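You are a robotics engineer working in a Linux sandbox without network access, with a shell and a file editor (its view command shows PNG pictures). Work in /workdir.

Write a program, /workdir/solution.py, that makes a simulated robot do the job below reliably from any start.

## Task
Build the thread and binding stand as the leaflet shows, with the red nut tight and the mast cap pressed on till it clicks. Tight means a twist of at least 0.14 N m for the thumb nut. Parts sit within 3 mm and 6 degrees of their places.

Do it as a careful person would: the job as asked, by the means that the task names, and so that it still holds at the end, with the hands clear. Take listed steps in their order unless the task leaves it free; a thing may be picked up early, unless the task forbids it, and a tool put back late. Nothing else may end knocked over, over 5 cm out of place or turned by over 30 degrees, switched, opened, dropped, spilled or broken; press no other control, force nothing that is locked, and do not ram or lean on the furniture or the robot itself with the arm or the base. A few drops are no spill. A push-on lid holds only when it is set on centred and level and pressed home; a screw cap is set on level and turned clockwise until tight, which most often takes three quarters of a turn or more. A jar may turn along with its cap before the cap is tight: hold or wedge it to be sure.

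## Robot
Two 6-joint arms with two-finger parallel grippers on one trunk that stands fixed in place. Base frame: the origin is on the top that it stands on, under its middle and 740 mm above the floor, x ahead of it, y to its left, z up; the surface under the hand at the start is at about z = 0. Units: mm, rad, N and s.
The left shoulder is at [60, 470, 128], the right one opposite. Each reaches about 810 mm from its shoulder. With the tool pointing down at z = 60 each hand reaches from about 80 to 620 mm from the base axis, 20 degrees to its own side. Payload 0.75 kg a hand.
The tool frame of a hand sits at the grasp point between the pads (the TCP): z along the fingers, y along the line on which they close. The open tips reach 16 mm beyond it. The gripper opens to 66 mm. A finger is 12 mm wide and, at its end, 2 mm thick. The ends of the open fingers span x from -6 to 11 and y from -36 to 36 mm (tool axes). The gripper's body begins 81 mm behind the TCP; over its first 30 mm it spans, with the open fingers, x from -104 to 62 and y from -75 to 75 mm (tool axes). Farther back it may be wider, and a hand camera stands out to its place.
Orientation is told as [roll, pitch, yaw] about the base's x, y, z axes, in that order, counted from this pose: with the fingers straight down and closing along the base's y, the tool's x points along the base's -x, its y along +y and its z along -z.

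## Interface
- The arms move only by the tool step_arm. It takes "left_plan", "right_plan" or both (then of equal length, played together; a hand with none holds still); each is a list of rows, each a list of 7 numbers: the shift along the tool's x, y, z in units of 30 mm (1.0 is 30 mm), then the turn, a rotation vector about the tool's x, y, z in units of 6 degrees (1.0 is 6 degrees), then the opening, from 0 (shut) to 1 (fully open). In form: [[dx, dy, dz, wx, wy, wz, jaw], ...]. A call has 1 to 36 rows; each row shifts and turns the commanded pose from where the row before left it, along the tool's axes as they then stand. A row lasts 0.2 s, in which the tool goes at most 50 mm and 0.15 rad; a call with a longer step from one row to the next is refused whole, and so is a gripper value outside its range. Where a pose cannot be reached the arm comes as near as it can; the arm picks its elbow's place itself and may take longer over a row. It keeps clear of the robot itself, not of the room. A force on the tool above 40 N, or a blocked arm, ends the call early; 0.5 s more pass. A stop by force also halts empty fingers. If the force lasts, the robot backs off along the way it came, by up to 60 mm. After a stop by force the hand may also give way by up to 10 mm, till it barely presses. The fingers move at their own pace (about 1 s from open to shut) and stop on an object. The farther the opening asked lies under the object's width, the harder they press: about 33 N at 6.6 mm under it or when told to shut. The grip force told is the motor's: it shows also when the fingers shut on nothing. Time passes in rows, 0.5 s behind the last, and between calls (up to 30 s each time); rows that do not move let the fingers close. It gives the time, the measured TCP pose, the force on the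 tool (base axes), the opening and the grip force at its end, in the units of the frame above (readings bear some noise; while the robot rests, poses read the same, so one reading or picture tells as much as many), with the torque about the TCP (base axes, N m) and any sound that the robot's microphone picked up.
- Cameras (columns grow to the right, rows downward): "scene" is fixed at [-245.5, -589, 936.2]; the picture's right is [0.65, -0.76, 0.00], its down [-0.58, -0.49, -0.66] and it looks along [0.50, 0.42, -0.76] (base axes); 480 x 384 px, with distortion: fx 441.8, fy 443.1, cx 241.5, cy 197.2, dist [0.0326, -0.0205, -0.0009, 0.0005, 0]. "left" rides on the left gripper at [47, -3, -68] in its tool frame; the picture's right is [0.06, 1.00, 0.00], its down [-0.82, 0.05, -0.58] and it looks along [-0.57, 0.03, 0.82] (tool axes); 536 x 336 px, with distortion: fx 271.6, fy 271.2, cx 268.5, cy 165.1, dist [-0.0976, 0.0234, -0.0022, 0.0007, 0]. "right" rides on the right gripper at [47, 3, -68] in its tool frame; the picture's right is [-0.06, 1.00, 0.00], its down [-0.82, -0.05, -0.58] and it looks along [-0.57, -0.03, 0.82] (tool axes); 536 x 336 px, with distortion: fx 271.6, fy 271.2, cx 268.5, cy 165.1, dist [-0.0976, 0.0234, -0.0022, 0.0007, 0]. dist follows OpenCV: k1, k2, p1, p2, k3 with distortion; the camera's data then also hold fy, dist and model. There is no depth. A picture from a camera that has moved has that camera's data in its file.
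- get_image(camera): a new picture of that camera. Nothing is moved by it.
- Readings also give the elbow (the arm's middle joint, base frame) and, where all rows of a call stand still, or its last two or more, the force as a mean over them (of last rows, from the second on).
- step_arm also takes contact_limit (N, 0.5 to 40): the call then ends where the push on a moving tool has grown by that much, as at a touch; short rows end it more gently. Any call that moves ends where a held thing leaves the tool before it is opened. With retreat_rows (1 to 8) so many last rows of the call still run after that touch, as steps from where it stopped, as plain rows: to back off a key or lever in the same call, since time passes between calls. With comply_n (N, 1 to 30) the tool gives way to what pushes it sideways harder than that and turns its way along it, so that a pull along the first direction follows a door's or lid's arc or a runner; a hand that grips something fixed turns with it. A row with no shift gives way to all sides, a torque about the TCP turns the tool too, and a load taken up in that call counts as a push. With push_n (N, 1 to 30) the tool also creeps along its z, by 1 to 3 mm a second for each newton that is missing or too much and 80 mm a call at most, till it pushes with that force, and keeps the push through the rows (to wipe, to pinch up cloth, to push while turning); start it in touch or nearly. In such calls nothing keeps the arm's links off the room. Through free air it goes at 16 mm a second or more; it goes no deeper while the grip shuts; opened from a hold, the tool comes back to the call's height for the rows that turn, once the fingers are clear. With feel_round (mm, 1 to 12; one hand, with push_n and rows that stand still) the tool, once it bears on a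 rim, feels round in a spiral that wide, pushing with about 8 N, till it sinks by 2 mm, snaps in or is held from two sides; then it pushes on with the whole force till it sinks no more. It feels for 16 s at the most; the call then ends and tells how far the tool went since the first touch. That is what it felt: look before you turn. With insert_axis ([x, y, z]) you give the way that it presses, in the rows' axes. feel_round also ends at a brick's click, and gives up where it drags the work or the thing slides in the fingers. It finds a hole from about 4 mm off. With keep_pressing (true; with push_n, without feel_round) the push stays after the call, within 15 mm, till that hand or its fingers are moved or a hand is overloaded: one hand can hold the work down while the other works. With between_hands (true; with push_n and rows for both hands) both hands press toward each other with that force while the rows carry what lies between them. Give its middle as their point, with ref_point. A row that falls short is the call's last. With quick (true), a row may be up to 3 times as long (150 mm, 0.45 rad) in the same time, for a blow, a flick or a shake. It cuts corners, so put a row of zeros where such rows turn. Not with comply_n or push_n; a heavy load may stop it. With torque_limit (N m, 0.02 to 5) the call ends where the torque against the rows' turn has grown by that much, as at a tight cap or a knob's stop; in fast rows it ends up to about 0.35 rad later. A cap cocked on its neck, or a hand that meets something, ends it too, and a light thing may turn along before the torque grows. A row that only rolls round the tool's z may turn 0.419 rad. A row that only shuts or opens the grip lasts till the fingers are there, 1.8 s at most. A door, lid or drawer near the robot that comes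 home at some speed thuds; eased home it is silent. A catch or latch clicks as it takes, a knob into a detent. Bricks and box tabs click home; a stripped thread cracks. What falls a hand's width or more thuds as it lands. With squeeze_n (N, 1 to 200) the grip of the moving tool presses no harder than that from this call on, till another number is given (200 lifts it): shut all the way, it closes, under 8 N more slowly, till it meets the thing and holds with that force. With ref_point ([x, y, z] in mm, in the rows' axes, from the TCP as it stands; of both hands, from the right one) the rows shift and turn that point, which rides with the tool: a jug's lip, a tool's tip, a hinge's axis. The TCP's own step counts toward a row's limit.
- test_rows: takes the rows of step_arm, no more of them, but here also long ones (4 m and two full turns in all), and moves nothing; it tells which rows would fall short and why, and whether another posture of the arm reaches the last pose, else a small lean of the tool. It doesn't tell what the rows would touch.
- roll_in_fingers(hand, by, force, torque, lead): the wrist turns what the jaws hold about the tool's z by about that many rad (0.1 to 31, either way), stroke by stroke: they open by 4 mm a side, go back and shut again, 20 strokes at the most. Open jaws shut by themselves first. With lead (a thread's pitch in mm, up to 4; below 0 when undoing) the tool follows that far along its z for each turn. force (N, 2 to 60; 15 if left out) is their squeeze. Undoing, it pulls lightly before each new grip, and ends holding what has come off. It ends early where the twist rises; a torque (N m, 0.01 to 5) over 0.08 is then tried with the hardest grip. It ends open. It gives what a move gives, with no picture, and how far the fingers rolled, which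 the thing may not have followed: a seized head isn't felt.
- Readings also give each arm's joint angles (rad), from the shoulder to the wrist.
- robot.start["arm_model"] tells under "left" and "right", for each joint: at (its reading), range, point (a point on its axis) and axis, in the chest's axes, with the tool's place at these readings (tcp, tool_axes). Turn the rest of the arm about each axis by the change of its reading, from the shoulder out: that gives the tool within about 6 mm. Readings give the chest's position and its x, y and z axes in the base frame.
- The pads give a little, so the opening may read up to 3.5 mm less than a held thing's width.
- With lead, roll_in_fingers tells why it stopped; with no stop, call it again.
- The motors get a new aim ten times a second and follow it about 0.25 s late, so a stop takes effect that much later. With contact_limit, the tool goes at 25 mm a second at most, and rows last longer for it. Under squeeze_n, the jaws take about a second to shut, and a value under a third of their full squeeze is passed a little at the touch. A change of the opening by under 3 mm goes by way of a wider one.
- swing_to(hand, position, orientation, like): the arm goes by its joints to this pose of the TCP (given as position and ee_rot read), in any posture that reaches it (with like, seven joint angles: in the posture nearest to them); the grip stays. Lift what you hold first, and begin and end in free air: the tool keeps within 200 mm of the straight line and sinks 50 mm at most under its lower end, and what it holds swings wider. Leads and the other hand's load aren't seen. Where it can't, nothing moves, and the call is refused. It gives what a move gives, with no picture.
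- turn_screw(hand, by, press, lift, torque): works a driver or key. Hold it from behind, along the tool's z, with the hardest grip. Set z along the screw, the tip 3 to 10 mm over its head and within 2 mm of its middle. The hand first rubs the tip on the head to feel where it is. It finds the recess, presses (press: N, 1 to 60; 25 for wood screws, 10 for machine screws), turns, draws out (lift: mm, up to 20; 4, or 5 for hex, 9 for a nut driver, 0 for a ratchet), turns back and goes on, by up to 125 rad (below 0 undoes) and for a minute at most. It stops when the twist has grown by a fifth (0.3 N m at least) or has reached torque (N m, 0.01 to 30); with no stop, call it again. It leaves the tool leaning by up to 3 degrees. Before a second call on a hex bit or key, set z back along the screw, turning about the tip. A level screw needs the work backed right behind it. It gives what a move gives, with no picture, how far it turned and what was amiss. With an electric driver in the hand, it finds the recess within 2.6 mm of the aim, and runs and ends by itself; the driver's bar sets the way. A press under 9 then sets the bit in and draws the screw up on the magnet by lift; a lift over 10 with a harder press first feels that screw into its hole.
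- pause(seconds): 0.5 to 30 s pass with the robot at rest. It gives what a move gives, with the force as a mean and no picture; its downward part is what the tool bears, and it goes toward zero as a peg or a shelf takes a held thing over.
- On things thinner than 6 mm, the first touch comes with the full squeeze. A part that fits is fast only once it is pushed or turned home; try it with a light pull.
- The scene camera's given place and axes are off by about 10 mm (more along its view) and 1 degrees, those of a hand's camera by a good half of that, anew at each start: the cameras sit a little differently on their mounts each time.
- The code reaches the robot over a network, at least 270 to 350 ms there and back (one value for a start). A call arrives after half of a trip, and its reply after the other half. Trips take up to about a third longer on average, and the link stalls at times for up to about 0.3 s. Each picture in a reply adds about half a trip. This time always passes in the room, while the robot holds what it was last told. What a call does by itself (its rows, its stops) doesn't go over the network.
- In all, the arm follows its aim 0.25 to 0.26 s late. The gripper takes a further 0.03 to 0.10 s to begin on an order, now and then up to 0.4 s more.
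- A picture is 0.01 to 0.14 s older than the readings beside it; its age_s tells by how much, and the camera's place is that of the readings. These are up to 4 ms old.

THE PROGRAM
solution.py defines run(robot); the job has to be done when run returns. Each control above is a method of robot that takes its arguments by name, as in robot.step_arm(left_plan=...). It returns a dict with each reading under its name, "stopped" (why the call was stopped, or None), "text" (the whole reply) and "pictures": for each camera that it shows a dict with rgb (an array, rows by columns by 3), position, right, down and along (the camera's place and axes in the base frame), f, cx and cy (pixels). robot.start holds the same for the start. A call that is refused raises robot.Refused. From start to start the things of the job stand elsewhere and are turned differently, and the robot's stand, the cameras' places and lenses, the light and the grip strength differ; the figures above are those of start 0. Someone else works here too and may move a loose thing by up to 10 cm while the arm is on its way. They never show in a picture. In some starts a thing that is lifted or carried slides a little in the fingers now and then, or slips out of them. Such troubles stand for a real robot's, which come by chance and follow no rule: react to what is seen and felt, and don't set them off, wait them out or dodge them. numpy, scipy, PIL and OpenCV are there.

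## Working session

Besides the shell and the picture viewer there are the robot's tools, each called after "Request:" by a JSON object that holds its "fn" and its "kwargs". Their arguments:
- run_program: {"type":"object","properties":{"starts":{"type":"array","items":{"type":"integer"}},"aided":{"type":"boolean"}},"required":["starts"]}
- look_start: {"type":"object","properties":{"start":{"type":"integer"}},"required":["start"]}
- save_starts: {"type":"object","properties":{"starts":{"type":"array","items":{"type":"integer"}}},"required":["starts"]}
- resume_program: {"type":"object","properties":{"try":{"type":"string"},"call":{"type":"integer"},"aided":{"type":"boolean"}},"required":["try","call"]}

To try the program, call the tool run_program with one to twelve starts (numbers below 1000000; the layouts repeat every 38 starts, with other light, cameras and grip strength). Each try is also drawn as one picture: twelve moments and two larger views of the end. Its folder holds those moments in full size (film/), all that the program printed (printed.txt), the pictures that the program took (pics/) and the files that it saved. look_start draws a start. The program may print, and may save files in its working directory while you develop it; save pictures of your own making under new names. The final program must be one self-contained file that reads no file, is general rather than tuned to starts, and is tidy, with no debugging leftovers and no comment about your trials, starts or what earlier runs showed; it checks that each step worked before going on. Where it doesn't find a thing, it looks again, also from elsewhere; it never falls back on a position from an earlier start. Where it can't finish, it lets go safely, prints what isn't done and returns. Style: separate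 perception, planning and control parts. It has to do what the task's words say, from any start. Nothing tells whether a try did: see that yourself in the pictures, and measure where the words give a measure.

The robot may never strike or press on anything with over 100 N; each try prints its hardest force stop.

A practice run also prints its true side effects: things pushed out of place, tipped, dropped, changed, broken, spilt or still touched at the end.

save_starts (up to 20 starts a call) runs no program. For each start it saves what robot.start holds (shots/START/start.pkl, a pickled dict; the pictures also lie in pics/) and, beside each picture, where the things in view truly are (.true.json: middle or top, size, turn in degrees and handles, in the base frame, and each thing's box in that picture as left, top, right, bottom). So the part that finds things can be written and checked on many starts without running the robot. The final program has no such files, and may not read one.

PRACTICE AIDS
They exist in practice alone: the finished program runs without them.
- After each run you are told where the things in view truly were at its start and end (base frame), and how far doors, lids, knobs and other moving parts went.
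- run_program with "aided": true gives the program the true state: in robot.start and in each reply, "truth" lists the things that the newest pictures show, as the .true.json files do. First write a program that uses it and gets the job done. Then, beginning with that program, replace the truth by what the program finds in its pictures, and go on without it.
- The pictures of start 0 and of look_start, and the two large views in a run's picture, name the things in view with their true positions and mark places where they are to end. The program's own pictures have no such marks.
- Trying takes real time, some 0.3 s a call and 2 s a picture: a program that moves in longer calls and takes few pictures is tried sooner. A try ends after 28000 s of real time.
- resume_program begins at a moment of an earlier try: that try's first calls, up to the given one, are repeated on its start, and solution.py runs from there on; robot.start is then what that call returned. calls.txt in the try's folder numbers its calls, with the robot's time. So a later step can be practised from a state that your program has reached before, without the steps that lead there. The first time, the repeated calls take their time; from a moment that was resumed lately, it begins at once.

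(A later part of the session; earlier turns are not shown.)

Request:
{"fn": "run_program", "kwargs": {"starts": [23,25,26,31,32,33,35,36,2,4,10,13]}}

```text
start 23: the program ran to its end; ended at 268 s after 122 calls; force stops 0; side effects: none; picture: runs/024_start23/film.png
truly, at the start (base frame, mm): spool pin middle [504.0, 107.0, 56.0], turned -97.0 degrees; cone plate middle [435.0, 259.0, 8.0], turned 120.0 degrees; foam ring middle [220.0, 61.0, 5.0], turned -110.0 degrees; cone holder middle [220.0, -75.0, 21.0], turned 145.0 degrees; blue thread cone middle [615.0, 181.0, 60.0], turned -131.0 degrees; spool pin middle [498.0, 60.0, 56.0], turned -97.0 degrees; cone plate middle [593.0, 348.0, 8.0], turned 51.0 degrees; foam ring middle [157.0, -269.0, 5.0], turned 4.0 degrees; cone holder middle [111.0, -141.0, 21.0], turned -5.0 degrees; yellow thread cone middle [316.0, 444.0, 60.0], turned 123.0 degrees; felt brake ring middle [486.0, -440.0, 4.0], turned -8.0 degrees; reel disc middle [287.0, -354.0, 8.0], turned -82.0 degrees; reel disc middle [493.0, -316.0, 8.0], turned -94.0 degrees; small binding roll middle [390.0, -509.0, 11.0], turned -171.0 degrees; brass collar middle [507.0, -61.0, 6.0], turned 4.0 degrees; square mast middle [509.0, 155.0, 129.0], turned -97.0 degrees
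truly, at the end (base frame, mm): spool pin middle [340.0, 97.0, 65.0], turned 153.0 degrees; cone plate middle [435.0, 259.0, 8.0], turned 120.0 degrees; foam ring middle [220.0, 61.0, 5.0], turned -110.0 degrees; cone holder middle [220.0, -75.0, 21.0], turned 145.0 degrees; blue thread cone middle [615.0, 181.0, 60.0], turned -131.0 degrees; spool pin middle [316.0, 68.0, 19.0], turned 64.0 degrees; cone plate middle [593.0, 348.0, 8.0], turned 51.0 degrees; foam ring middle [157.0, -269.0, 5.0], turned 4.0 degrees; cone holder middle [111.0, -141.0, 21.0], turned -5.0 degrees; yellow thread cone middle [316.0, 444.0, 60.0], turned 123.0 degrees; felt brake ring middle [486.0, -440.0, 4.0], turned -8.0 degrees; reel disc middle [287.0, -354.0, 8.0], turned -82.0 degrees; reel disc middle [493.0, -316.0, 8.0], turned -94.0 degrees; small binding roll middle [390.0, -509.0, 11.0], turned -171.0 degrees; brass collar middle [507.0, -61.0, 6.0], turned 4.0 degrees; square mast middle [509.0, 155.0, 129.0], turned -97.0 degrees
gave up 1.0 the pin is out of reach
all done

start 25: the program ran to its end; ended at 1045 s after 427 calls; force stops 0; side effects: none; picture: runs/024_start25/film.png
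truly, at the start (base frame, mm): spool pin middle [426.0, 47.0, 56.0], turned -66.0 degrees; cone plate middle [142.0, 236.0, 8.0], turned -70.0 degrees; foam ring middle [95.0, 117.0, 5.0], turned -139.0 degrees; cone holder middle [149.0, -148.0, 21.0], turned -95.0 degrees; blue thread cone middle [250.0, 353.0, 60.0], turned 18.0 degrees; spool pin middle [446.0, 3.0, 56.0], turned -66.0 degrees; cone plate middle [500.0, 259.0, 8.0], turned 17.0 degrees; foam ring middle [156.0, -76.0, 5.0], turned -95.0 degrees; cone holder middle [382.0, -189.0, 21.0], turned 173.0 degrees; yellow thread cone middle [412.0, 407.0, 60.0], turned 151.0 degrees; felt brake ring middle [495.0, -485.0, 4.0], turned 164.0 degrees; reel disc middle [278.0, -348.0, 8.0], turned -92.0 degrees; reel disc middle [439.0, -352.0, 8.0], turned -103.0 degrees; small binding roll middle [330.0, -519.0, 11.0], turned -157.0 degrees; brass collar middle [46.0, -159.0, 6.0], turned -43.0 degrees; square mast middle [406.0, 90.0, 129.0], turned -66.0 degrees
truly, at the end (base frame, mm): spool pin middle [326.0, 57.0, 19.0], turned 88.0 degrees; cone plate middle [142.0, 236.0, 8.0], turned -70.0 degrees; foam ring middle [95.0, 117.0, 5.0], turned -139.0 degrees; cone holder middle [149.0, -148.0, 21.0], turned -95.0 degrees; blue thread cone middle [250.0, 353.0, 60.0], turned 18.0 degrees; spool pin middle [184.0, 3.0, 50.0], turned 43.0 degrees; cone plate middle [500.0, 259.0, 8.0], turned 17.0 degrees; foam ring middle [156.0, -76.0, 5.0], turned -95.0 degrees; cone holder middle [382.0, -189.0, 21.0], turned 173.0 degrees; yellow thread cone middle [412.0, 407.0, 60.0], turned 151.0 degrees; felt brake ring middle [495.0, -485.0, 4.0], turned 164.0 degrees; reel disc middle [278.0,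 -348.0, 8.0], turned -92.0 degrees; reel disc middle [439.0, -352.0, 8.0], turned -103.0 degrees; small binding roll middle [330.0, -519.0, 11.0], turned -157.0 degrees; brass collar middle [46.0, -159.0, 6.0], turned -43.0 degrees; square mast middle [290.0, 35.0, 138.0], turned -90.0 degrees
gave up 18.0 no cap is found
gave up 0.0 the left hand finds no free way
all done

start 26: the program ran to its end; ended at 1053 s after 430 calls; force stops 0; side effects: none; picture: runs/024_start26/film.png
truly, at the start (base frame, mm): spool pin middle [475.0, 145.0, 56.0], turned -90.0 degrees; cone plate middle [491.0, 430.0, 8.0], turned 59.0 degrees; foam ring middle [131.0, 118.0, 5.0], turned 95.0 degrees; cone holder middle [196.0, -108.0, 21.0], turned 21.0 degrees; blue thread cone middle [294.0, 421.0, 60.0], turned -48.0 degrees; spool pin middle [475.0, 97.0, 56.0], turned -90.0 degrees; cone plate middle [481.0, 285.0, 8.0], turned -84.0 degrees; foam ring middle [125.0, 33.0, 5.0], turned 15.0 degrees; cone holder middle [158.0, -205.0, 21.0], turned -75.0 degrees; yellow thread cone middle [127.0, 312.0, 60.0], turned 6.0 degrees; felt brake ring middle [400.0, -482.0, 4.0], turned 64.0 degrees; reel disc middle [318.0, -338.0, 8.0], turned -91.0 degrees; reel disc middle [479.0, -321.0, 8.0], turned -93.0 degrees; small binding roll middle [257.0, -487.0, 11.0], turned 171.0 degrees; square mast middle [475.0, 193.0, 129.0], turned -90.0 degrees; guide arm middle [488.0, -158.0, 6.0], turned -123.0 degrees
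truly, at the end (base frame, mm): cone plate middle [491.0, 430.0, 8.0], turned 59.0 degrees; cone holder middle [196.0, -108.0, 21.0], turned 21.0 degrees; blue thread cone middle [294.0, 421.0, 60.0], turned -48.0 degrees; spool pin middle [340.0, 23.0, 65.0], turned -106.0 degrees; cone plate middle [481.0, 285.0, 8.0], turned -84.0 degrees; foam ring middle [125.0, 33.0, 5.0], turned 15.0 degrees; cone holder middle [158.0, -205.0, 21.0], turned -75.0 degrees; yellow thread cone middle [127.0, 312.0, 60.0], turned 6.0 degrees; felt brake ring middle [400.0, -482.0, 4.0], turned 64.0 degrees; reel disc middle [318.0, -338.0, 8.0], turned -91.0 degrees; reel disc middle [479.0, -321.0, 8.0], turned -93.0 degrees; small binding roll middle [257.0, -487.0, 11.0], turned 171.0 degrees; brass collar middle [584.0, -369.0, 6.0], turned -37.0 degrees; square mast middle [313.0, 168.0, 21.0], turned 110.0 degrees; guide arm middle [252.0, 277.0, 6.0], turned -90.0 degrees; thumb nut middle [482.0, -56.0, 8.0], turned 5.0 degrees
gave up 16.0 the mast is out of reach
gave up 17.0 the stand is not where it was
gave up 18.0 the cap is not where it was
gave up 0.0 the pin is out of reach
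all done

start 31: the program ran to its end; ended at 701 s after 284 calls; force stops 0; side effects: none; picture: runs/024_start31/film.png
truly, at the start (base frame, mm): spool pin middle [471.0, 152.0, 56.0], turned -93.0 degrees; cone plate middle [318.0, 343.0, 8.0], turned -80.0 degrees; foam ring middle [141.0, 226.0, 5.0], turned -105.0 degrees; cone holder middle [189.0, -81.0, 21.0], turned -3.0 degrees; blue thread cone middle [249.0, 462.0, 60.0], turned -128.0 degrees; spool pin middle [469.0, 104.0, 56.0], turned -93.0 degrees; cone plate middle [468.0, 294.0, 8.0], turned -106.0 degrees; foam ring middle [123.0, 142.0, 5.0], turned 92.0 degrees; cone holder middle [205.0, 119.0, 21.0], turned 156.0 degrees; yellow thread cone middle [433.0, 464.0, 60.0], turned 92.0 degrees; felt brake ring middle [401.0, -435.0, 4.0], turned 0.0 degrees; reel disc middle [278.0, -292.0, 8.0], turned 12.0 degrees; reel disc middle [465.0, -304.0, 8.0], turned 15.0 degrees; small binding roll middle [500.0, -489.0, 11.0], turned 174.0 degrees; brass collar middle [130.0, -52.0, 6.0], turned 135.0 degrees; square mast middle [473.0, 200.0, 129.0], turned -93.0 degrees
truly, at the end (base frame, mm): spool pin middle [340.0, 147.0, 65.0], turned 135.0 degrees; cone plate middle [318.0, 343.0, 8.0], turned -80.0 degrees; foam ring middle [141.0, 226.0, 5.0], turned -105.0 degrees; cone holder middle [189.0, -81.0, 21.0], turned -3.0 degrees; blue thread cone middle [249.0, 462.0, 60.0], turned -128.0 degrees; cone plate middle [468.0, 294.0, 8.0], turned -106.0 degrees; foam ring middle [123.0, 142.0, 5.0], turned 92.0 degrees; cone holder middle [205.0, 119.0, 21.0], turned 156.0 degrees; yellow thread cone middle [433.0, 464.0, 60.0], turned 92.0 degrees;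 felt brake ring middle [401.0, -435.0, 4.0], turned 0.0 degrees; reel disc middle [278.0, -292.0, 8.0], turned 12.0 degrees; reel disc middle [465.0, -304.0, 8.0], turned 15.0 degrees; small binding roll middle [500.0, -489.0, 11.0], turned 174.0 degrees; brass collar middle [130.0, -52.0, 6.0], turned 135.0 degrees; square mast middle [340.0, 85.0, 138.0], turned 90.0 degrees; guide arm middle [340.0, 85.0, 246.0], turned -91.0 degrees
gave up 18.0 the cap is out of reach
gave up 1.0 the pin is out of reach
all done

start 32: the program ran to its end; ended at 740 s after 340 calls; force stops 0; side effects: none; picture: runs/024_start32/film.png
truly, at the start (base frame, mm): spool pin middle [438.0, 127.0, 56.0], turned -91.0 degrees; cone plate middle [271.0, 348.0, 8.0], turned -93.0 degrees; foam ring middle [-3.0, 214.0, 5.0], turned -118.0 degrees; cone holder middle [107.0, 186.0, 21.0], turned -164.0 degrees; blue thread cone middle [281.0, 521.0, 60.0], turned 166.0 degrees; spool pin middle [437.0, 79.0, 56.0], turned -91.0 degrees; cone plate middle [455.0, 275.0, 8.0], turned -98.0 degrees; foam ring middle [99.0, 74.0, 5.0], turned -90.0 degrees; cone holder middle [177.0, -110.0, 21.0], turned 113.0 degrees; yellow thread cone middle [520.0, 430.0, 60.0], turned -160.0 degrees; felt brake ring middle [482.0, -403.0, 4.0], turned 71.0 degrees; reel disc middle [54.0, -290.0, 8.0], turned -127.0 degrees; reel disc middle [420.0, -270.0, 8.0], turned -59.0 degrees; small binding roll middle [291.0, -465.0, 11.0], turned 20.0 degrees; brass collar middle [428.0, -94.0, 6.0], turned -19.0 degrees; square mast middle [439.0, 175.0, 129.0], turned -91.0 degrees
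truly, at the end (base frame, mm): spool pin middle [383.0, 106.0, 30.0], turned -62.0 degrees; cone plate middle [271.0, 348.0, 8.0], turned -93.0 degrees; blue thread cone middle [289.0, 197.0, 105.0], turned 115.0 degrees; cone plate middle [290.0, 197.0, 40.0], turned -115.0 degrees; foam ring middle [99.0, 74.0, 5.0], turned -90.0 degrees; cone holder middle [177.0, -110.0, 21.0], turned 113.0 degrees; yellow thread cone middle [493.0, 473.0, 60.0], turned -158.0 degrees; felt brake ring middle [482.0, -403.0, 4.0], turned 71.0 degrees; reel disc middle [54.0, -290.0, 8.0], turned -127.0 degrees; reel disc middle [420.0, -270.0, 8.0], turned -59.0 degrees; small binding roll middle [291.0, -465.0, 11.0], turned 20.0 degrees; brass collar middle [428.0, -94.0, 6.0], turned -19.0 degrees; square mast middle [439.0, 175.0, 129.0], turned -91.0 degrees; guide arm middle [444.0, 8.0, 6.0], turned 160.0 degrees; thumb nut middle [42.0, -81.0, 8.0], turned 40.0 degrees; mast cap middle [380.0, -85.0, 8.0], turned 67.0 degrees
gave up 1.0 the pin is out of reach
all done

start 33: the program ran to its end; ended at 1154 s after 472 calls; force stops 0; side effects: none; picture: runs/024_start33/film.png
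truly, at the start (base frame, mm): spool pin middle [469.0, 98.0, 56.0], turned -88.0 degrees; cone plate middle [323.0, 282.0, 8.0], turned -78.0 degrees; foam ring middle [203.0, -24.0, 5.0], turned 15.0 degrees; cone holder middle [233.0, 56.0, 21.0], turned 10.0 degrees; blue thread cone middle [236.0, 403.0, 60.0], turned -146.0 degrees; spool pin middle [471.0, 50.0, 56.0], turned -88.0 degrees; cone plate middle [608.0, 205.0, 8.0], turned 30.0 degrees; foam ring middle [149.0, 128.0, 5.0], turned 142.0 degrees; cone holder middle [380.0, -319.0, 21.0], turned -48.0 degrees; yellow thread cone middle [481.0, 479.0, 60.0], turned 6.0 degrees; felt brake ring middle [230.0, -296.0, 4.0], turned 99.0 degrees; reel disc middle [165.0, -174.0, 8.0], turned -86.0 degrees; reel disc middle [489.0, -335.0, 8.0], turned -1.0 degrees; small binding roll middle [428.0, -500.0, 11.0], turned -113.0 degrees; brass collar middle [324.0, -336.0, 6.0], turned -20.0 degrees; square mast middle [468.0, 146.0, 129.0], turned -88.0 degrees
truly, at the end (base frame, mm): spool pin middle [340.0, 97.0, 65.0], turned -62.0 degrees; cone plate middle [382.0, 140.0, 23.0], turned -89.0 degrees; foam ring middle [237.0, -14.0, 5.0], turned 168.0 degrees; blue thread cone middle [236.0, 403.0, 60.0], turned -146.0 degrees; cone plate middle [340.0, -27.0, 40.0], turned -26.0 degrees; foam ring middle [341.0, -26.0, 40.0], turned 129.0 degrees; cone holder middle [378.0, -290.0, 14.0], turned 12.0 degrees; yellow thread cone middle [341.0, -27.0, 105.0], turned -12.0 degrees; felt brake ring middle [230.0, -296.0, 4.0], turned 99.0 degrees; reel disc middle [165.0, -174.0, 8.0], turned -86.0 degrees; reel disc middle [489.0, -335.0, 8.0], turned -1.0 degrees; small binding roll middle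 [428.0, -500.0, 11.0], turned -113.0 degrees; brass collar middle [324.0, -336.0, 6.0], turned -20.0 degrees; square mast middle [468.0, 146.0, 129.0], turned -88.0 degrees; guide arm middle [439.0, -86.0, 6.0], turned 80.0 degrees; thumb nut middle [506.0, -204.0, 8.0], turned -156.0 degrees
all done

start 35: the program ran to its end; ended at 833 s after 355 calls; force stops 0; side effects: none; picture: runs/024_start35/film.png
truly, at the start (base frame, mm): spool pin middle [485.0, 148.0, 56.0], turned -81.0 degrees; cone plate middle [108.0, 229.0, 8.0], turned -179.0 degrees; foam ring middle [194.0, -19.0, 5.0], turned 21.0 degrees; cone holder middle [531.0, -90.0, 21.0], turned -170.0 degrees; blue thread cone middle [209.0, 469.0, 60.0], turned -40.0 degrees; spool pin middle [493.0, 101.0, 56.0], turned -81.0 degrees; cone plate middle [611.0, 209.0, 8.0], turned -78.0 degrees; foam ring middle [111.0, -168.0, 5.0], turned 55.0 degrees; cone holder middle [478.0, -152.0, 21.0], turned 118.0 degrees; yellow thread cone middle [395.0, 317.0, 60.0], turned 12.0 degrees; felt brake ring middle [233.0, -206.0, 4.0], turned 63.0 degrees; reel disc middle [201.0, -338.0, 8.0], turned -57.0 degrees; reel disc middle [492.0, -267.0, 8.0], turned -87.0 degrees; small binding roll middle [486.0, -464.0, 11.0], turned 106.0 degrees; brass collar middle [369.0, -334.0, 6.0], turned 147.0 degrees; square mast middle [478.0, 196.0, 129.0], turned -81.0 degrees
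truly, at the end (base frame, mm): spool pin middle [487.0, 151.0, 56.0], turned -82.0 degrees; cone plate middle [339.0, 147.0, 40.0], turned -147.0 degrees; foam ring middle [298.0, 72.0, 20.0], turned 89.0 degrees; blue thread cone middle [339.0, 146.0, 105.0], turned -86.0 degrees; cone plate middle [611.0, 209.0, 8.0], turned -78.0 degrees; cone holder middle [440.0, -114.0, 14.0], turned 148.0 degrees; yellow thread cone middle [395.0, 317.0, 60.0], turned 13.0 degrees; felt brake ring middle [233.0, -206.0, 4.0], turned 63.0 degrees; reel disc middle [201.0, -338.0, 8.0], turned -57.0 degrees; reel disc middle [492.0, -267.0, 8.0], turned -87.0 degrees; small binding roll middle [486.0, -464.0, 11.0], turned 106.0 degrees; brass collar middle [369.0, -334.0, 6.0], turned 147.0 degrees; square mast middle [409.0, 233.0, 24.0], turned -143.0 degrees; guide arm middle [468.0, -20.0, 6.0], turned -97.0 degrees; thumb nut middle [530.0, 31.0, 8.0], turned 55.0 degrees; mast cap middle [424.0, 49.0, 8.0], turned 173.0 degrees
gave up 16.0 the mast is out of reach
all done

start 36: the program ran to its end; ended at 963 s after 381 calls; force stops 0; side effects: none; picture: runs/024_start36/film.png
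truly, at the start (base frame, mm): spool pin middle [427.0, 108.0, 56.0], turned -69.0 degrees; cone plate middle [158.0, 223.0, 8.0], turned 176.0 degrees; foam ring middle [104.0, 113.0, 5.0], turned 150.0 degrees; cone holder middle [137.0, -124.0, 21.0], turned 147.0 degrees; blue thread cone middle [170.0, 341.0, 60.0], turned 160.0 degrees; spool pin middle [445.0, 63.0, 56.0], turned -69.0 degrees; cone plate middle [400.0, 276.0, 8.0], turned -80.0 degrees; foam ring middle [139.0, -42.0, 5.0], turned -58.0 degrees; cone holder middle [447.0, -163.0, 21.0], turned -6.0 degrees; yellow thread cone middle [504.0, 395.0, 60.0], turned -6.0 degrees; felt brake ring middle [505.0, -452.0, 4.0], turned -46.0 degrees; reel disc middle [234.0, -345.0, 8.0], turned -113.0 degrees; reel disc middle [441.0, -323.0, 8.0], turned -86.0 degrees; small binding roll middle [345.0, -569.0, 11.0], turned -136.0 degrees; brass collar middle [416.0, -453.0, 6.0], turned 39.0 degrees; square mast middle [410.0, 153.0, 129.0], turned -69.0 degrees
truly, at the end (base frame, mm): 
gave up 16.0 no mast is found
all done

start 2: the program ran to its end; ended at 2529 s after 828 calls; force stops 0; side effects: none; picture: runs/024_start2/film.png
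truly, at the start (base frame, mm): spool pin middle [416.0, 168.0, 56.0], turned -81.0 degrees; cone plate middle [252.0, 376.0, 8.0], turned 148.0 degrees; foam ring middle [149.0, 168.0, 5.0], turned 73.0 degrees; cone holder middle [152.0, -1.0, 21.0], turned -169.0 degrees; blue thread cone middle [76.0, 325.0, 60.0], turned 92.0 degrees; spool pin middle [423.0, 120.0, 56.0], turned -81.0 degrees; cone plate middle [415.0, 346.0, 8.0], turned -6.0 degrees; foam ring middle [91.0, 75.0, 5.0], turned -90.0 degrees; cone holder middle [141.0, -138.0, 21.0], turned 27.0 degrees; yellow thread cone middle [507.0, 526.0, 60.0], turned -157.0 degrees; felt brake ring middle [407.0, -450.0, 4.0], turned 35.0 degrees; reel disc middle [281.0, -239.0, 8.0], turned -91.0 degrees; reel disc middle [438.0, -217.0, 8.0], turned -2.0 degrees; small binding roll middle [226.0, -461.0, 11.0], turned -132.0 degrees; brass collar middle [340.0, -404.0, 6.0], turned -13.0 degrees; square mast middle [409.0, 215.0, 129.0], turned -81.0 degrees
truly, at the end (base frame, mm): spool pin middle [416.0, 168.0, 56.0], turned -81.0 degrees; cone plate middle [252.0, 376.0, 8.0], turned 148.0 degrees; foam ring middle [149.0, 168.0, 5.0], turned 73.0 degrees; cone holder middle [152.0, -1.0, 21.0], turned -169.0 degrees; blue thread cone middle [76.0, 325.0, 60.0], turned 92.0 degrees; spool pin middle [423.0, 120.0, 56.0], turned -81.0 degrees; cone plate middle [415.0, 346.0, 8.0], turned -6.0 degrees; foam ring middle [91.0, 75.0, 5.0], turned -90.0 degrees; cone holder middle [141.0, -138.0, 21.0], turned 27.0 degrees; yellow thread cone middle [507.0, 526.0, 60.0], turned -157.0 degrees; felt brake ring middle [388.0, -195.0, 7.0], turned 82.0 degrees; reel disc middle [290.0, -70.0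, 32.0], turned -75.0 degrees; reel disc middle [438.0, -217.0, 8.0], turned -2.0 degrees; small binding roll middle [291.0, -71.0, 38.0], turned -68.0 degrees; brass collar middle [290.0, -70.0, 45.0], turned 24.0 degrees; square mast middle [409.0, 215.0, 129.0], turned -81.0 degrees
gave up 10.0 the felt is out of reach
gave up 11.0 the disc is not home
gave up 12.0 the roll is out of reach
gave up 13.0 the disc is out of reach
gave up 14.0 the collar is out of reach
gave up 15.0 the nut is not home
all done

start 4: the program ran to its end; ended at 726 s after 327 calls; force stops 0; side effects: none; picture: runs/024_start4/film.png
truly, at the start (base frame, mm): spool pin middle [451.0, 102.0, 56.0], turned -85.0 degrees; cone plate middle [470.0, 472.0, 8.0], turned 32.0 degrees; cone holder middle [126.0, -314.0, 21.0], turned -67.0 degrees; blue thread cone middle [274.0, 460.0, 60.0], turned -5.0 degrees; spool pin middle [455.0, 54.0, 56.0], turned -85.0 degrees; cone plate middle [448.0, 265.0, 8.0], turned -78.0 degrees; foam ring middle [291.0, 257.0, 5.0], turned -27.0 degrees; cone holder middle [88.0, -88.0, 21.0], turned -59.0 degrees; yellow thread cone middle [574.0, 138.0, 60.0], turned -123.0 degrees; felt brake ring middle [557.0, -446.0, 4.0], turned -10.0 degrees; reel disc middle [324.0, -339.0, 8.0], turned -86.0 degrees; reel disc middle [500.0, -336.0, 8.0], turned -82.0 degrees; small binding roll middle [303.0, -568.0, 11.0], turned -96.0 degrees; brass collar middle [164.0, -74.0, 6.0], turned 119.0 degrees; square mast middle [447.0, 150.0, 129.0], turned -85.0 degrees; guide arm middle [228.0, 69.0, 6.0], turned -107.0 degrees
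truly, at the end (base frame, mm): spool pin middle [451.0, 102.0, 56.0], turned -85.0 degrees; cone plate middle [470.0, 472.0, 8.0], turned 32.0 degrees; foam ring middle [98.0, 294.0, 5.0], turned -75.0 degrees; cone holder middle [126.0, -314.0, 21.0], turned -67.0 degrees; blue thread cone middle [274.0, 460.0, 60.0], turned -5.0 degrees; spool pin middle [455.0, 54.0, 56.0], turned -85.0 degrees; foam ring middle [291.0, 257.0, 5.0], turned -27.0 degrees; cone holder middle [88.0, -88.0, 21.0], turned -59.0 degrees; yellow thread cone middle [574.0, 138.0, 60.0], turned -123.0 degrees; reel disc middle [340.0, -170.0, 65.0], turned -70.0 degrees; reel disc middle [340.0, -170.0, 40.0], turned -53.0 degrees; small binding roll middle [341.0, -171.0, 46.0], turned -64.0 degrees; brass collar middle [340.0, -170.0, 78.0], turned -8.0 degrees; square mast middle [447.0, 150.0, 129.0], turned -85.0 degrees; guide arm middle [228.0, 69.0, 6.0], turned -107.0 degrees; thumb nut middle [443.0, -115.0, 8.0], turned 62.0 degrees
gave up 15.0 the nut is not where it was
all done

start 10: the program ran to its end; ended at 907 s after 421 calls; force stops 0; side effects: none; picture: runs/024_start10/film.png
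truly, at the start (base frame, mm): spool pin middle [460.0, 39.0, 56.0], turned -59.0 degrees; cone plate middle [163.0, 213.0, 8.0], turned -9.0 degrees; foam ring middle [144.0, 17.0, 5.0], turned -117.0 degrees; cone holder middle [159.0, -164.0, 21.0], turned 98.0 degrees; blue thread cone middle [350.0, 243.0, 60.0], turned 118.0 degrees; spool pin middle [484.0, -2.0, 56.0], turned -59.0 degrees; cone plate middle [517.0, 222.0, 8.0], turned 119.0 degrees; foam ring middle [104.0, -93.0, 5.0], turned 106.0 degrees; cone holder middle [488.0, -94.0, 21.0], turned -145.0 degrees; yellow thread cone middle [332.0, 373.0, 60.0], turned -20.0 degrees; felt brake ring middle [463.0, -442.0, 4.0], turned -142.0 degrees; reel disc middle [217.0, -419.0, 8.0], turned -86.0 degrees; reel disc middle [434.0, -286.0, 8.0], turned -87.0 degrees; small binding roll middle [-6.0, -236.0, 11.0], turned -150.0 degrees; brass collar middle [182.0, -246.0, 6.0], turned 32.0 degrees; square mast middle [435.0, 80.0, 129.0], turned -59.0 degrees
truly, at the end (base frame, mm): spool pin middle [460.0, 39.0, 56.0], turned -59.0 degrees; foam ring middle [144.0, 17.0, 5.0], turned -117.0 degrees; cone holder middle [159.0, -164.0, 21.0], turned 98.0 degrees; blue thread cone middle [350.0, 243.0, 60.0], turned 118.0 degrees; spool pin middle [484.0, -2.0, 56.0], turned -59.0 degrees; cone plate middle [517.0, 222.0, 8.0], turned 119.0 degrees; foam ring middle [104.0, -93.0, 5.0], turned 106.0 degrees; cone holder middle [488.0, -94.0, 21.0], turned -145.0 degrees; yellow thread cone middle [332.0, 373.0, 60.0], turned -20.0 degrees; reel disc middle [290.0, -220.0, 65.0], turned 12.0 degrees; reel disc middle [290.0, -219.0, 40.0], turned -63.0 degrees; small binding roll middle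 [290.0, -221.0, 46.0], turned 135.0 degrees; brass collar middle [290.0, -219.0, 78.0], turned -102.0 degrees; square mast middle [435.0, 80.0, 129.0], turned -59.0 degrees; guide arm middle [442.0, -159.0, 6.0], turned 10.0 degrees; thumb nut middle [290.0, -220.0, 93.0], turned 1.0 degrees
all done

start 13: the program ran to its end; ended at 899 s after 403 calls; force stops 0; side effects: none; picture: runs/024_start13/film.png
truly, at the start (base frame, mm): spool pin middle [487.0, 261.0, 56.0], turned -78.0 degrees; cone plate middle [644.0, 464.0, 8.0], turned 108.0 degrees; foam ring middle [123.0, 221.0, 5.0], turned -150.0 degrees; cone holder middle [492.0, -71.0, 21.0], turned 18.0 degrees; blue thread cone middle [246.0, 529.0, 60.0], turned 39.0 degrees; spool pin middle [497.0, 214.0, 56.0], turned -78.0 degrees; cone plate middle [410.0, 421.0, 8.0], turned -83.0 degrees; foam ring middle [218.0, 163.0, 5.0], turned 18.0 degrees; cone holder middle [149.0, -77.0, 21.0], turned 83.0 degrees; yellow thread cone middle [227.0, 382.0, 60.0], turned -3.0 degrees; felt brake ring middle [417.0, -351.0, 4.0], turned 112.0 degrees; reel disc middle [172.0, -263.0, 8.0], turned -69.0 degrees; reel disc middle [454.0, -187.0, 8.0], turned 93.0 degrees; small binding roll middle [514.0, -410.0, 11.0], turned -178.0 degrees; brass collar middle [497.0, 139.0, 6.0], turned 47.0 degrees; square mast middle [478.0, 308.0, 129.0], turned -78.0 degrees
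truly, at the end (base frame, mm): spool pin middle [487.0, 261.0, 56.0], turned -78.0 degrees; cone plate middle [644.0, 464.0, 8.0], turned 108.0 degrees; foam ring middle [123.0, 221.0, 5.0], turned -150.0 degrees; cone holder middle [492.0, -71.0, 21.0], turned 18.0 degrees; blue thread cone middle [246.0, 529.0, 60.0], turned 39.0 degrees; spool pin middle [497.0, 214.0, 56.0], turned -78.0 degrees; cone plate middle [410.0, 421.0, 8.0], turned -83.0 degrees; foam ring middle [218.0, 163.0, 5.0], turned 18.0 degrees; cone holder middle [149.0, -77.0, 21.0], turned 83.0 degrees; yellow thread cone middle [227.0, 382.0, 60.0], turned -3.0 degrees; reel disc middle [340.0, -20.0, 65.0], turned -96.0 degrees; reel disc middle [340.0, -20.0, 40.0], turned -174.0 degrees; small binding roll middle [340.0, -22.0, 46.0], turned -128.0 degrees; brass collar middle [529.0, 70.0, 6.0], turned 44.0 degrees; square mast middle [478.0, 308.0, 129.0], turned -78.0 degrees; guide arm middle [450.0, 74.0, 6.0], turned -87.0 degrees
gave up 14.0 the collar is not where it was
all done
```

```bash
cd /workdir; for s in 23 25 26 31 32 33 35 36; do echo "#### $s"; grep -E "=====|SETBACK|CRASH|DROP|stray|GAVE|carry|placed" runs/024_start$s/trace.txt | cut -c1-170; done
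```

```text
#### 23
42 ===== 0.0 pin
42 carry left -2.725 [487.13  56.74   6.  ] 77.301 14.923 False
54 DROP pin 4 7 [347.57  85.65  58.2 ] 
64 stray pin [323.78  98.23  55.83] (np.True_, array([303.95,  66.11,  19.03]), array([-0.89,  0.45, -0.  ]))
64 carry left -3.249 [492.91 104.32   6.  ] 57.923 29.845 False
118 placed pin 1 True [ 0.1   0.02 15.11] [ 0.08 -0.16]
118 ===== 1.0 pin
118 GAVE UP the pin is out of reach
#### 25
42 ===== 16.0 mast
42 carry left -1.442 [411.84  92.71   6.  ] 186.827 9.948 False
54 DROP mast 2 5 [313.3   43.35  63.59] 
64 stray mast [290.64  35.42  69.88] (np.True_, array([282.54,  78.54,  21.  ]), array([-0.92,  0.4 ,  0.  ]))
64 carry left -3.673 [395.23  29.23  20.94] 225.203 44.768 False
102 placed mast 1 True [ 0.07  0.09 15.02] [0.28 0.95]
102 ===== 17.0 guide
102 carry right -3.621 [ 476.64 -155.21    0.  ] 20.923 29.845 False
114 DROP guide 2 20 [436.54 -96.28 114.22] 
124 carry right -3.524 [ 454.34 -116.62   -0.  ] 20.923 29.845 False
155 placed guide 1 True [ -0.05   0.2  239.99] [-0.51  0.49]
155 ===== 18.0 cap
155 carry right -3.27 [418.26 -54.96   0.01] 21.923 29.845 False
167 DROP cap 7 20 [376.37  -7.97 194.58] thud
177 stray cap [361.28  -1.18 226.86] (True, array([377.59,  37.82,  12.12]), array([ 0.06, -0.1 ,  0.99]))
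177 carry right -3.565 [377.18  38.55   4.82] 20.827 9.948 [190.   0.]
193 carry left -2.76 [188.47   0.62   0.  ] 21.643 19.897 False
328 placed cap 0 False [  0.15   0.56 252.99] [0. 0.]
328 SETBACK the cap is not on the stand
340 stray cap [296.92  36.28 252.94] (False, array([232.21,  10.27,   9.43]), array([-0.98,  0.02, -0.18]))
350 stray cap [232.21  10.27   9.43] (True, array([305.62,  60.92,  22.35]), array([-0.45,  0.68,  0.57]))
360 stray cap [305.62  60.92  22.35] (False, array([303.69,  60.55,  25.31]), array([ 0.24,  0.69, -0.68]))
360 GAVE UP no cap is found
362 ===== 0.0 pin
362 carry left -4.258 [433.16  48.94   6.  ] 54.47 24.871 False
376 DROP pin 4 9 [338.39  80.26  52.75] 
386 stray pin [323.63  86.43  57.48] (np.True_, array([371.62, -73.97,   4.04]), array([-0.03,  1.  ,  0.  ]))
398 stray pin [371.62 -73.97   4.04] (np.True_, array([364.52, -75.63,   3.98]), array([-0.,  1.,  0.]))
398 carry left -4.34 [453.67   5.55   5.99] 54.47 24.871 False
410 SETBACK the left hand finds no free way
411 SETBACK the left hand finds no free way
412 SETBACK the left hand finds no free way
413 SETBACK the left hand finds no free way
414 GAVE UP the left hand finds no free way
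#### 26
42 ===== 16.0 mast
42 carry left -1.516 [472.53 192.19   6.  ] 186.827 9.948 False
58 DROP mast 1 19 [446.6  172.44  59.35] 
66 stray mast [435.47 163.09  63.74] (np.True_, array([400.96,  58.05,   6.01]), array([-0., -1., -0.]))
76 stray mast [400.96  58.05   6.01] (np.True_, array([405.43,  26.33,   6.02]), array([-0.02, -1.  , -0.  ]))
76 SETBACK the mast is out of reach
76 SETBACK the mast is out of reach
76 SETBACK the mast is out of reach
76 SETBACK the mast is out of reach
76 GAVE UP the mast is out of reach
78 ===== 17.0 guide
78 carry right -4.206 [ 485.47 -159.34    0.  ] 19.858 49.742 False
88 DROP guide 10 17 [386.11  58.   221.92] thud
100 stray guide [374.08  64.95 234.29] (True, array([375.18,  68.18,  20.85]), array([-0.02, -0.  ,  1.  ]))
100 carry right -5.897 [375.31  68.19  14.85] 19.858 49.742 False
121 SETBACK the stand is not where it was
134 carry right -3.71 [ 490.83 -162.39   -0.  ] 19.858 49.742 False
153 SETBACK the stand is not where it was
166 carry right -3.71 [ 491.35 -161.16   -0.  ] 19.858 49.742 False
203 placed guide 0 True [ -0.     0.01 241.  ] [0. 0.]
203 SETBACK the guide is not on the stand
215 stray guide [338.09  85.82 240.94] (True, array([339.74,  85.99,  48.27]), array([-0.,  0.,  1.]))
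215 carry left -2.845 [339.77  85.98  42.27] 19.827 9.948 False
233 SETBACK the stand is not where it was
244 GAVE UP the stand is not where it was
246 ===== 18.0 cap
246 carry left -1.709 [225.18  27.37   0.01] 21.643 19.897 False
257 DROP cap 3 10 [294.88  30.29 150.91] thud
267 stray cap [309.03  41.32 181.05] (True, array([254.29,  31.3 ,  12.07]), array([0.04, 0.03, 1.  ]))
267 carry left -1.958 [254.    31.05   4.73] 21.643 19.897 False
291 SETBACK the stand is not where it was
301 carry left -1.632 [214.1  -2.1   0. ] 21.643 19.897 False
323 SETBACK the stand is not where it was
334 carry left -1.626 [213.14  -1.5    0.  ] 21.643 19.897 False
356 SETBACK the stand is not where it was
367 carry left -1.625 [211.63  -1.75   0.  ] 21.643 19.897 False
372 SETBACK the cap is not where it was
372 GAVE UP the cap is not where it was
374 ===== 1.0 pin
374 carry left -1.568 [473.45 146.21   6.  ] 55.5 0.0 False
384 DROP pin 1 10 [474.   145.47  87.38] 
392 stray pin [461.6  128.59  84.34] (np.True_, array([396.27, 128.55,   4.  ]), array([ 0.,  1., -0.]))
392 carry left -1.73 [473.85  98.23   6.01] 67.301 14.923 False
426 placed pin 1 True [ 0.1  -0.07 14.98] [ 0.09 -0.16]
426 ===== 0.0 pin
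426 GAVE UP the pin is out of reach
#### 31
42 ===== 0.0 pin
42 carry left -1.481 [472.89 106.1    6.  ] 55.5 0.0 False
54 DROP pin 3 6 [361.13 138.14  57.85] 
62 stray pin [341.89 148.48  57.07] (np.True_, array([409.23,  58.96,   3.99]), array([ 0.02, -1.  ,  0.  ]))
72 stray pin [409.23  58.96   3.99] (np.True_, array([408.45, 109.47,   3.97]), array([-0.01,  1.  , -0.  ]))
72 carry left -3.199 [474.61 154.3    6.01] 57.923 29.845 False
100 placed pin 1 True [-0.   -0.05 15.02] [ 0.02 -0.72]
100 ===== 16.0 mast
100 carry left -1.469 [477.23 202.32   6.01] 186.827 9.948 False
112 DROP mast 1 14 [451.56 178.48  56.25] 
120 stray mast [440.97 169.78  58.11] (np.True_, array([329.82, 253.03,   6.02]), array([-0.93,  0.36, -0.  ]))
128 stray mast [329.82 253.03   6.02] (np.True_, array([335.9 , 250.78,   6.03]), array([-0.93,  0.37, -0.  ]))
128 carry left -4.058 [450.12 205.16   6.45] 185.203 44.768 False
157 placed mast 1 True [ 0.04 -0.03 15.  ] [0.02 0.06]
157 ===== 17.0 guide
157 carry right -2.413 [494.13 -48.66  -0.01] 19.827 9.948 [ 110. -180.]
175 carry left -2.967 [ 109.88 -181.38   -0.  ] 20.923 29.845 False
188 DROP guide 0 23 [ 152.36 -168.68   61.85] 
200 carry left -2.952 [ 118.4  -179.33   -0.  ] 20.923 29.845 False
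255 placed guide 1 True [  0.39   0.08 240.99] [0.   0.02]
255 ===== 18.0 cap
255 carry right -4.154 [ 222.42 -403.78    0.  ] 21.659 39.794 False
260 carry right -4.155 [ 222.42 -403.78    0.  ] 21.659 39.794 False
261 carry right -4.202 [ 222.42 -403.78    0.  ] 21.659 39.794 False
262 carry right -4.211 [ 222.42 -403.78    0.  ] 21.659 39.794 False
263 carry right -4.409 [ 222.42 -403.78    0.  ] 21.659 39.794 False
274 DROP cap 5 35 [ 262.57 -292.44   72.39] 
282 stray cap [ 267.17 -276.43   82.55] (True, array([ 251.99, -294.52,   12.65]), array([-0.21,  0.98, -0.01]))
282 SETBACK the cap is out of reach
282 SETBACK the cap is out of reach
282 SETBACK the cap is out of reach
282 SETBACK the cap is out of reach
282 GAVE UP the cap is out of reach
284 ===== 1.0 pin
284 GAVE UP the pin is out of reach
#### 32
42 ===== 0 pin
42 carry left -1.451 [445.   81.1   6. ] 55.5 0.0 False
75 placed pin 1 True [ 0.01  0.01 15.09] [0.05 0.01]
75 ===== 2.0 plate
75 carry left -1.527 [463.27 278.15  -0.01] 21.0 0.0 False
87 DROP plate 2 19 [444.42 286.29 138.41] 
95 carry left -1.498 [452.2  282.62  -0.  ] 21.0 0.0 False
128 placed plate 1 True [-0.14  0.28 32.93] [ 0.09 -0.07]
128 ===== 4.0 foam
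128 carry left -2.186 [  2.68 214.01  -0.  ] 17.5 0.0 False
143 DROP foam 2 17 [ 75.07 170.78  63.57] 
153 carry left -2.366 [ 56.22 177.26  -0.  ] 17.5 0.0 False
190 placed foam 1 True [ 0.04 -0.21 35.72] [0.06 0.05]
190 ===== 6.0 holder
190 carry left -1.286 [113.85 186.49   0.01] 31.5 0.0 False
205 DROP holder 0 12 [147.93 172.79  50.35] 
215 carry left -1.28 [120.39 178.96   0.  ] 31.5 0.0 False
248 placed holder 1 True [ 0.14 -0.16 48.18] [ 0.23 -0.12]
248 ===== 8.0 blue cone
248 carry left -0.981 [287.   525.47   0.  ] 100.5 0.0 False
263 DROP blue cone 5 14 [349.35 379.66  84.73] 
271 carry left -0.939 [337.67 415.77   0.  ] 100.5 0.0 False
314 placed blue cone 2 True [-1.1  -0.16 45.92] [0.07 0.15]
314 ===== 1.0 pin
314 carry right -3.12 [446.68 128.86   5.99] 67.659 39.794 False
326 DROP pin 0 10 [402.94 120.75  58.06] 
338 stray pin [375.32 115.6   66.1 ] (np.True_, array([365.97, 156.76,   4.01]), array([-0.01,  1.  ,  0.  ]))
338 SETBACK the pin is out of reach
338 SETBACK the pin is out of reach
338 SETBACK the pin is out of reach
338 SETBACK the pin is out of reach
338 GAVE UP the pin is out of reach
#### 33
42 ===== 1 pin
42 carry right -2.524 [462.39  47.19   6.  ] 67.923 29.845 False
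75 placed pin 1 True [ 0.04 -0.01 14.97] [-0.01 -0.03]
75 ===== 3.0 plate
75 carry left -2.113 [312.85 280.24  -0.  ] 22.327 9.948 False
87 DROP plate 9 17 [366.11 101.79 120.49] 
97 stray plate [363.62  72.25 126.45] (True, array([372.19, 137.2 ,  22.28]), array([-0.01,  0.01,  1.  ]))
97 carry left -2.278 [599.32 202.14  -0.  ] 23.143 19.897 False
129 placed plate 1 True [-0.12 -0.16 32.72] [-0.04 -0.07]
129 ===== 5.0 foam
129 carry right -2.226 [193.72 -27.66   0.  ] 17.5 0.0 False
144 DROP foam 7 14 [298.75 -19.07 140.88] 
154 carry left -2.712 [138.87 124.6   -0.  ] 18.827 9.948 False
197 placed foam 1 True [-0.44 -0.47 35.9 ] [0.06 0.1 ]
197 ===== 7.0 holder
197 carry right -1.469 [ 371.53 -322.19    0.01] 31.5 0.0 False
209 DROP holder 4 16 [ 380.21 -301.1   101.68] thud
217 stray holder [ 386.43 -275.16  107.29] (True, array([ 368.99, -293.47,   13.82]), array([-0.11,  0.99, -0.07]))
217 carry right -1.782 [223.23  53.05   0.02] 31.5 0.0 False
251 placed holder 1 True [-0.02 -0.2  47.91] [-0.16 -0.33]
251 ===== 9.0 yellow cone
251 carry left -1.71 [472.61 478.32   0.  ] 102.643 19.897 False
263 DROP yellow cone 16 28 [308.5  105.85 242.  ] thud
273 stray yellow cone [284.61  92.22 254.08] (True, array([324.35, 263.41,  28.64]), array([-0.86,  0.51, -0.07]))
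281 stray yellow cone [324.35 263.41  28.64] (True, array([325.33, 263.54,  28.95]), array([-0.85,  0.53, -0.07]))
281 carry left -3.846 [380.27 229.08  33.38] 99.044 59.69 False
332 SETBACK the left hand cannot reach there
345 carry right -1.315 [169.74  80.53  -0.  ] 101.827 9.948 False
391 placed yellow cone 4 True [-2.4   0.08 45.23] [0.7  0.21]
391 SETBACK the yellow cone is not home
391 carry right -1.339 [328.72 -30.83  45.08] 101.827 9.948 False
413 placed yellow cone 2 True [ 0.44  0.21 45.45] [ 0.5  -0.09]
413 ===== 0.0 pin
413 carry right -3.171 [460.7   94.54   5.95] 57.659 39.794 False
427 DROP pin 6 12 [330.99  93.64 124.9 ] 
439 stray pin [332.19  93.67 109.37] (np.True_, array([278.7 ,  91.45,  21.42]), array([-0.93, -0.07, -0.35]))
439 carry left -6.002 [325.45  94.78  38.84] 54.044 59.69 False
468 placed pin 1 True [ 0.06  0.02 15.  ] [-0.1   0.08]
#### 35
42 ===== 0 pin
42 carry left -1.99 [494.61 104.85   6.  ] 55.5 0.0 False
70 placed pin 1 True [ 0.09  0.06 15.07] [0.16 0.11]
70 ===== 2.0 plate
70 carry left -1.595 [107.6  229.62  -0.  ] 21.0 0.0 False
85 DROP plate 0 13 [141.75 197.05  49.18] 
95 carry left -1.582 [119.36 216.15  -0.  ] 21.0 0.0 False
129 placed plate 1 True [-0.03  0.38 33.82] [0.97 0.55]
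129 ===== 4.0 foam
129 carry left -2.754 [196.28 -19.18  -0.  ] 17.5 0.0 False
144 DROP foam 9 20 [306.3  83.2 123.3] thud
154 stray foam [313.59  94.15 132.96] (True, array([300.15,  73.93,  19.37]), array([-0.,  0.,  1.]))
154 carry left -3.535 [ 115.53 -169.01    0.  ] 19.643 19.897 False
193 placed foam 1 True [ 0.45  0.13 36.43] [-0.02  0.1 ]
193 ===== 6.0 holder
193 carry right -3.135 [ 482.79 -148.92    0.  ] 33.659 39.794 False
205 DROP holder 3 18 [451.55 -55.85  52.11] 
215 stray holder [441.48 -33.42  61.03] (True, array([ 443.82, -111.13,   14.34]), array([-0.55, -0.83, -0.06]))
223 stray holder [ 443.82 -111.13   14.34] (True, array([ 443.94, -111.05,   13.99]), array([-0.55, -0.83, -0.07]))
223 carry right -3.106 [535.12 -86.11   0.  ] 33.659 39.794 False
254 placed holder 1 True [ 0.07 -0.1  48.1 ] [-0.09  0.09]
254 ===== 8.0 blue cone
254 carry left -1.131 [206.38 471.56   0.  ] 100.5 0.0 False
269 DROP blue cone 3 18 [238.07 453.2   77.03] 
277 carry left -1.105 [220.66 464.74   0.  ] 100.5 0.0 False
319 placed blue cone 2 True [-0.72 -0.21 45.6 ] [0.06 0.09]
319 ===== 16.0 mast
319 carry left -1.539 [478.69 199.88   5.98] 186.827 9.948 False
331 DROP mast 12 22 [386.92 120.95 168.29] 
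341 stray mast [379.41 114.07 179.67] (np.True_, array([406.15, -24.36,   6.  ]), array([ 0.01, -1.  , -0.  ]))
353 stray mast [406.15 -24.36   6.  ] (np.True_, array([411.06,  28.45,   5.99]), array([-0.01,  1.  ,  0.  ]))
353 SETBACK the mast is out of reach
353 SETBACK the mast is out of reach
353 SETBACK the mast is out of reach
353 SETBACK the mast is out of reach
353 GAVE UP the mast is out of reach
#### 36
42 ===== 1 pin
42 carry left -2.491 [451.    62.86   6.  ] 77.301 14.923 False
73 placed pin 1 True [ 0.02  0.06 15.15] [0.18 0.06]
73 ===== 3.0 plate
73 carry left -1.959 [408.09 277.99  -0.  ] 22.327 9.948 False
85 DROP plate 11 27 [261.33 177.59 244.9 ] thud
94 stray plate [240.76 176.06 262.88] (True, array([269.48, 181.58,  16.36]), array([-0.  ,  0.2 ,  0.98]))
94 carry left -2.105 [164.74 223.2   -0.  ] 22.327 9.948 False
127 placed plate 1 True [-0.13  0.04 33.26] [-1.27  0.62]
127 ===== 5.0 foam
127 carry right -2.58 [146.97 -43.    -0.01] 17.5 0.0 False
142 DROP foam 13 23 [256.14 -19.8  135.9 ] 
152 carry left -2.779 [111.77 112.09  -0.  ] 18.827 9.948 False
200 placed foam 1 True [-0.3  -0.59 35.28] [-0.16  0.12]
200 ===== 7.0 holder
200 carry right -1.375 [ 145.06 -125.71    0.01] 31.5 0.0 False
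215 DROP holder 9 13 [262.46 -38.06 134.37] thud
225 stray holder [283.43 -31.67 135.63] (False, array([ 219.56, -129.97,   15.22]), array([-0.98,  0.1 , -0.16]))
235 stray holder [ 219.56 -129.97   15.22] (True, array([ 208.77, -138.06,   13.66]), array([-0.97,  0.24, -0.08]))
235 carry right -1.437 [ 456.95 -163.32    0.01] 31.5 0.0 False
266 placed holder 1 True [ 0.02 -0.1  47.95] [ 0.13 -0.14]
266 ===== 9.0 yellow cone
266 carry left -1.55 [512.52 397.91   0.  ] 102.643 19.897 False
278 DROP yellow cone 13 26 [209.43 188.69 207.04] thud
286 stray yellow cone [189.26 190.2  217.56] (True, array([149.67, 230.18,  29.04]), array([-0.89,  0.45, -0.09]))
286 carry left -3.063 [207.58 201.21  34.72] 100.203 44.768 False
289 SETBACK there is no room to take the yellow cone that way
289 carry left -3.593 [205.86 202.09  36.29] 99.044 59.69 False
331 placed yellow cone 2 True [-0.51 -0.05 44.99] [0.02 0.49]
331 ===== 16.0 mast
331 carry left -1.429 [419.64 153.68   6.  ] 186.827 9.948 False
343 DROP mast 0 7 [394.05 120.45  57.02] 
347 SETBACK the left hand was held back
357 stray mast [374.61  99.55  58.3 ] (np.True_, array([361.25, -15.21,   6.02]), array([ 0.02, -1.  , -0.  ]))
369 stray mast [361.25 -15.21   6.02] (np.False_, array([364.36,  -7.55,   5.98]), array([0.01, 1.  , 0.  ]))
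379 stray mast [364.36  -7.55   5.98] (np.False_, array([367.78, -10.93,   5.96]), array([ 0.05, -1.  ,  0.  ]))
379 GAVE UP no mast is found
```

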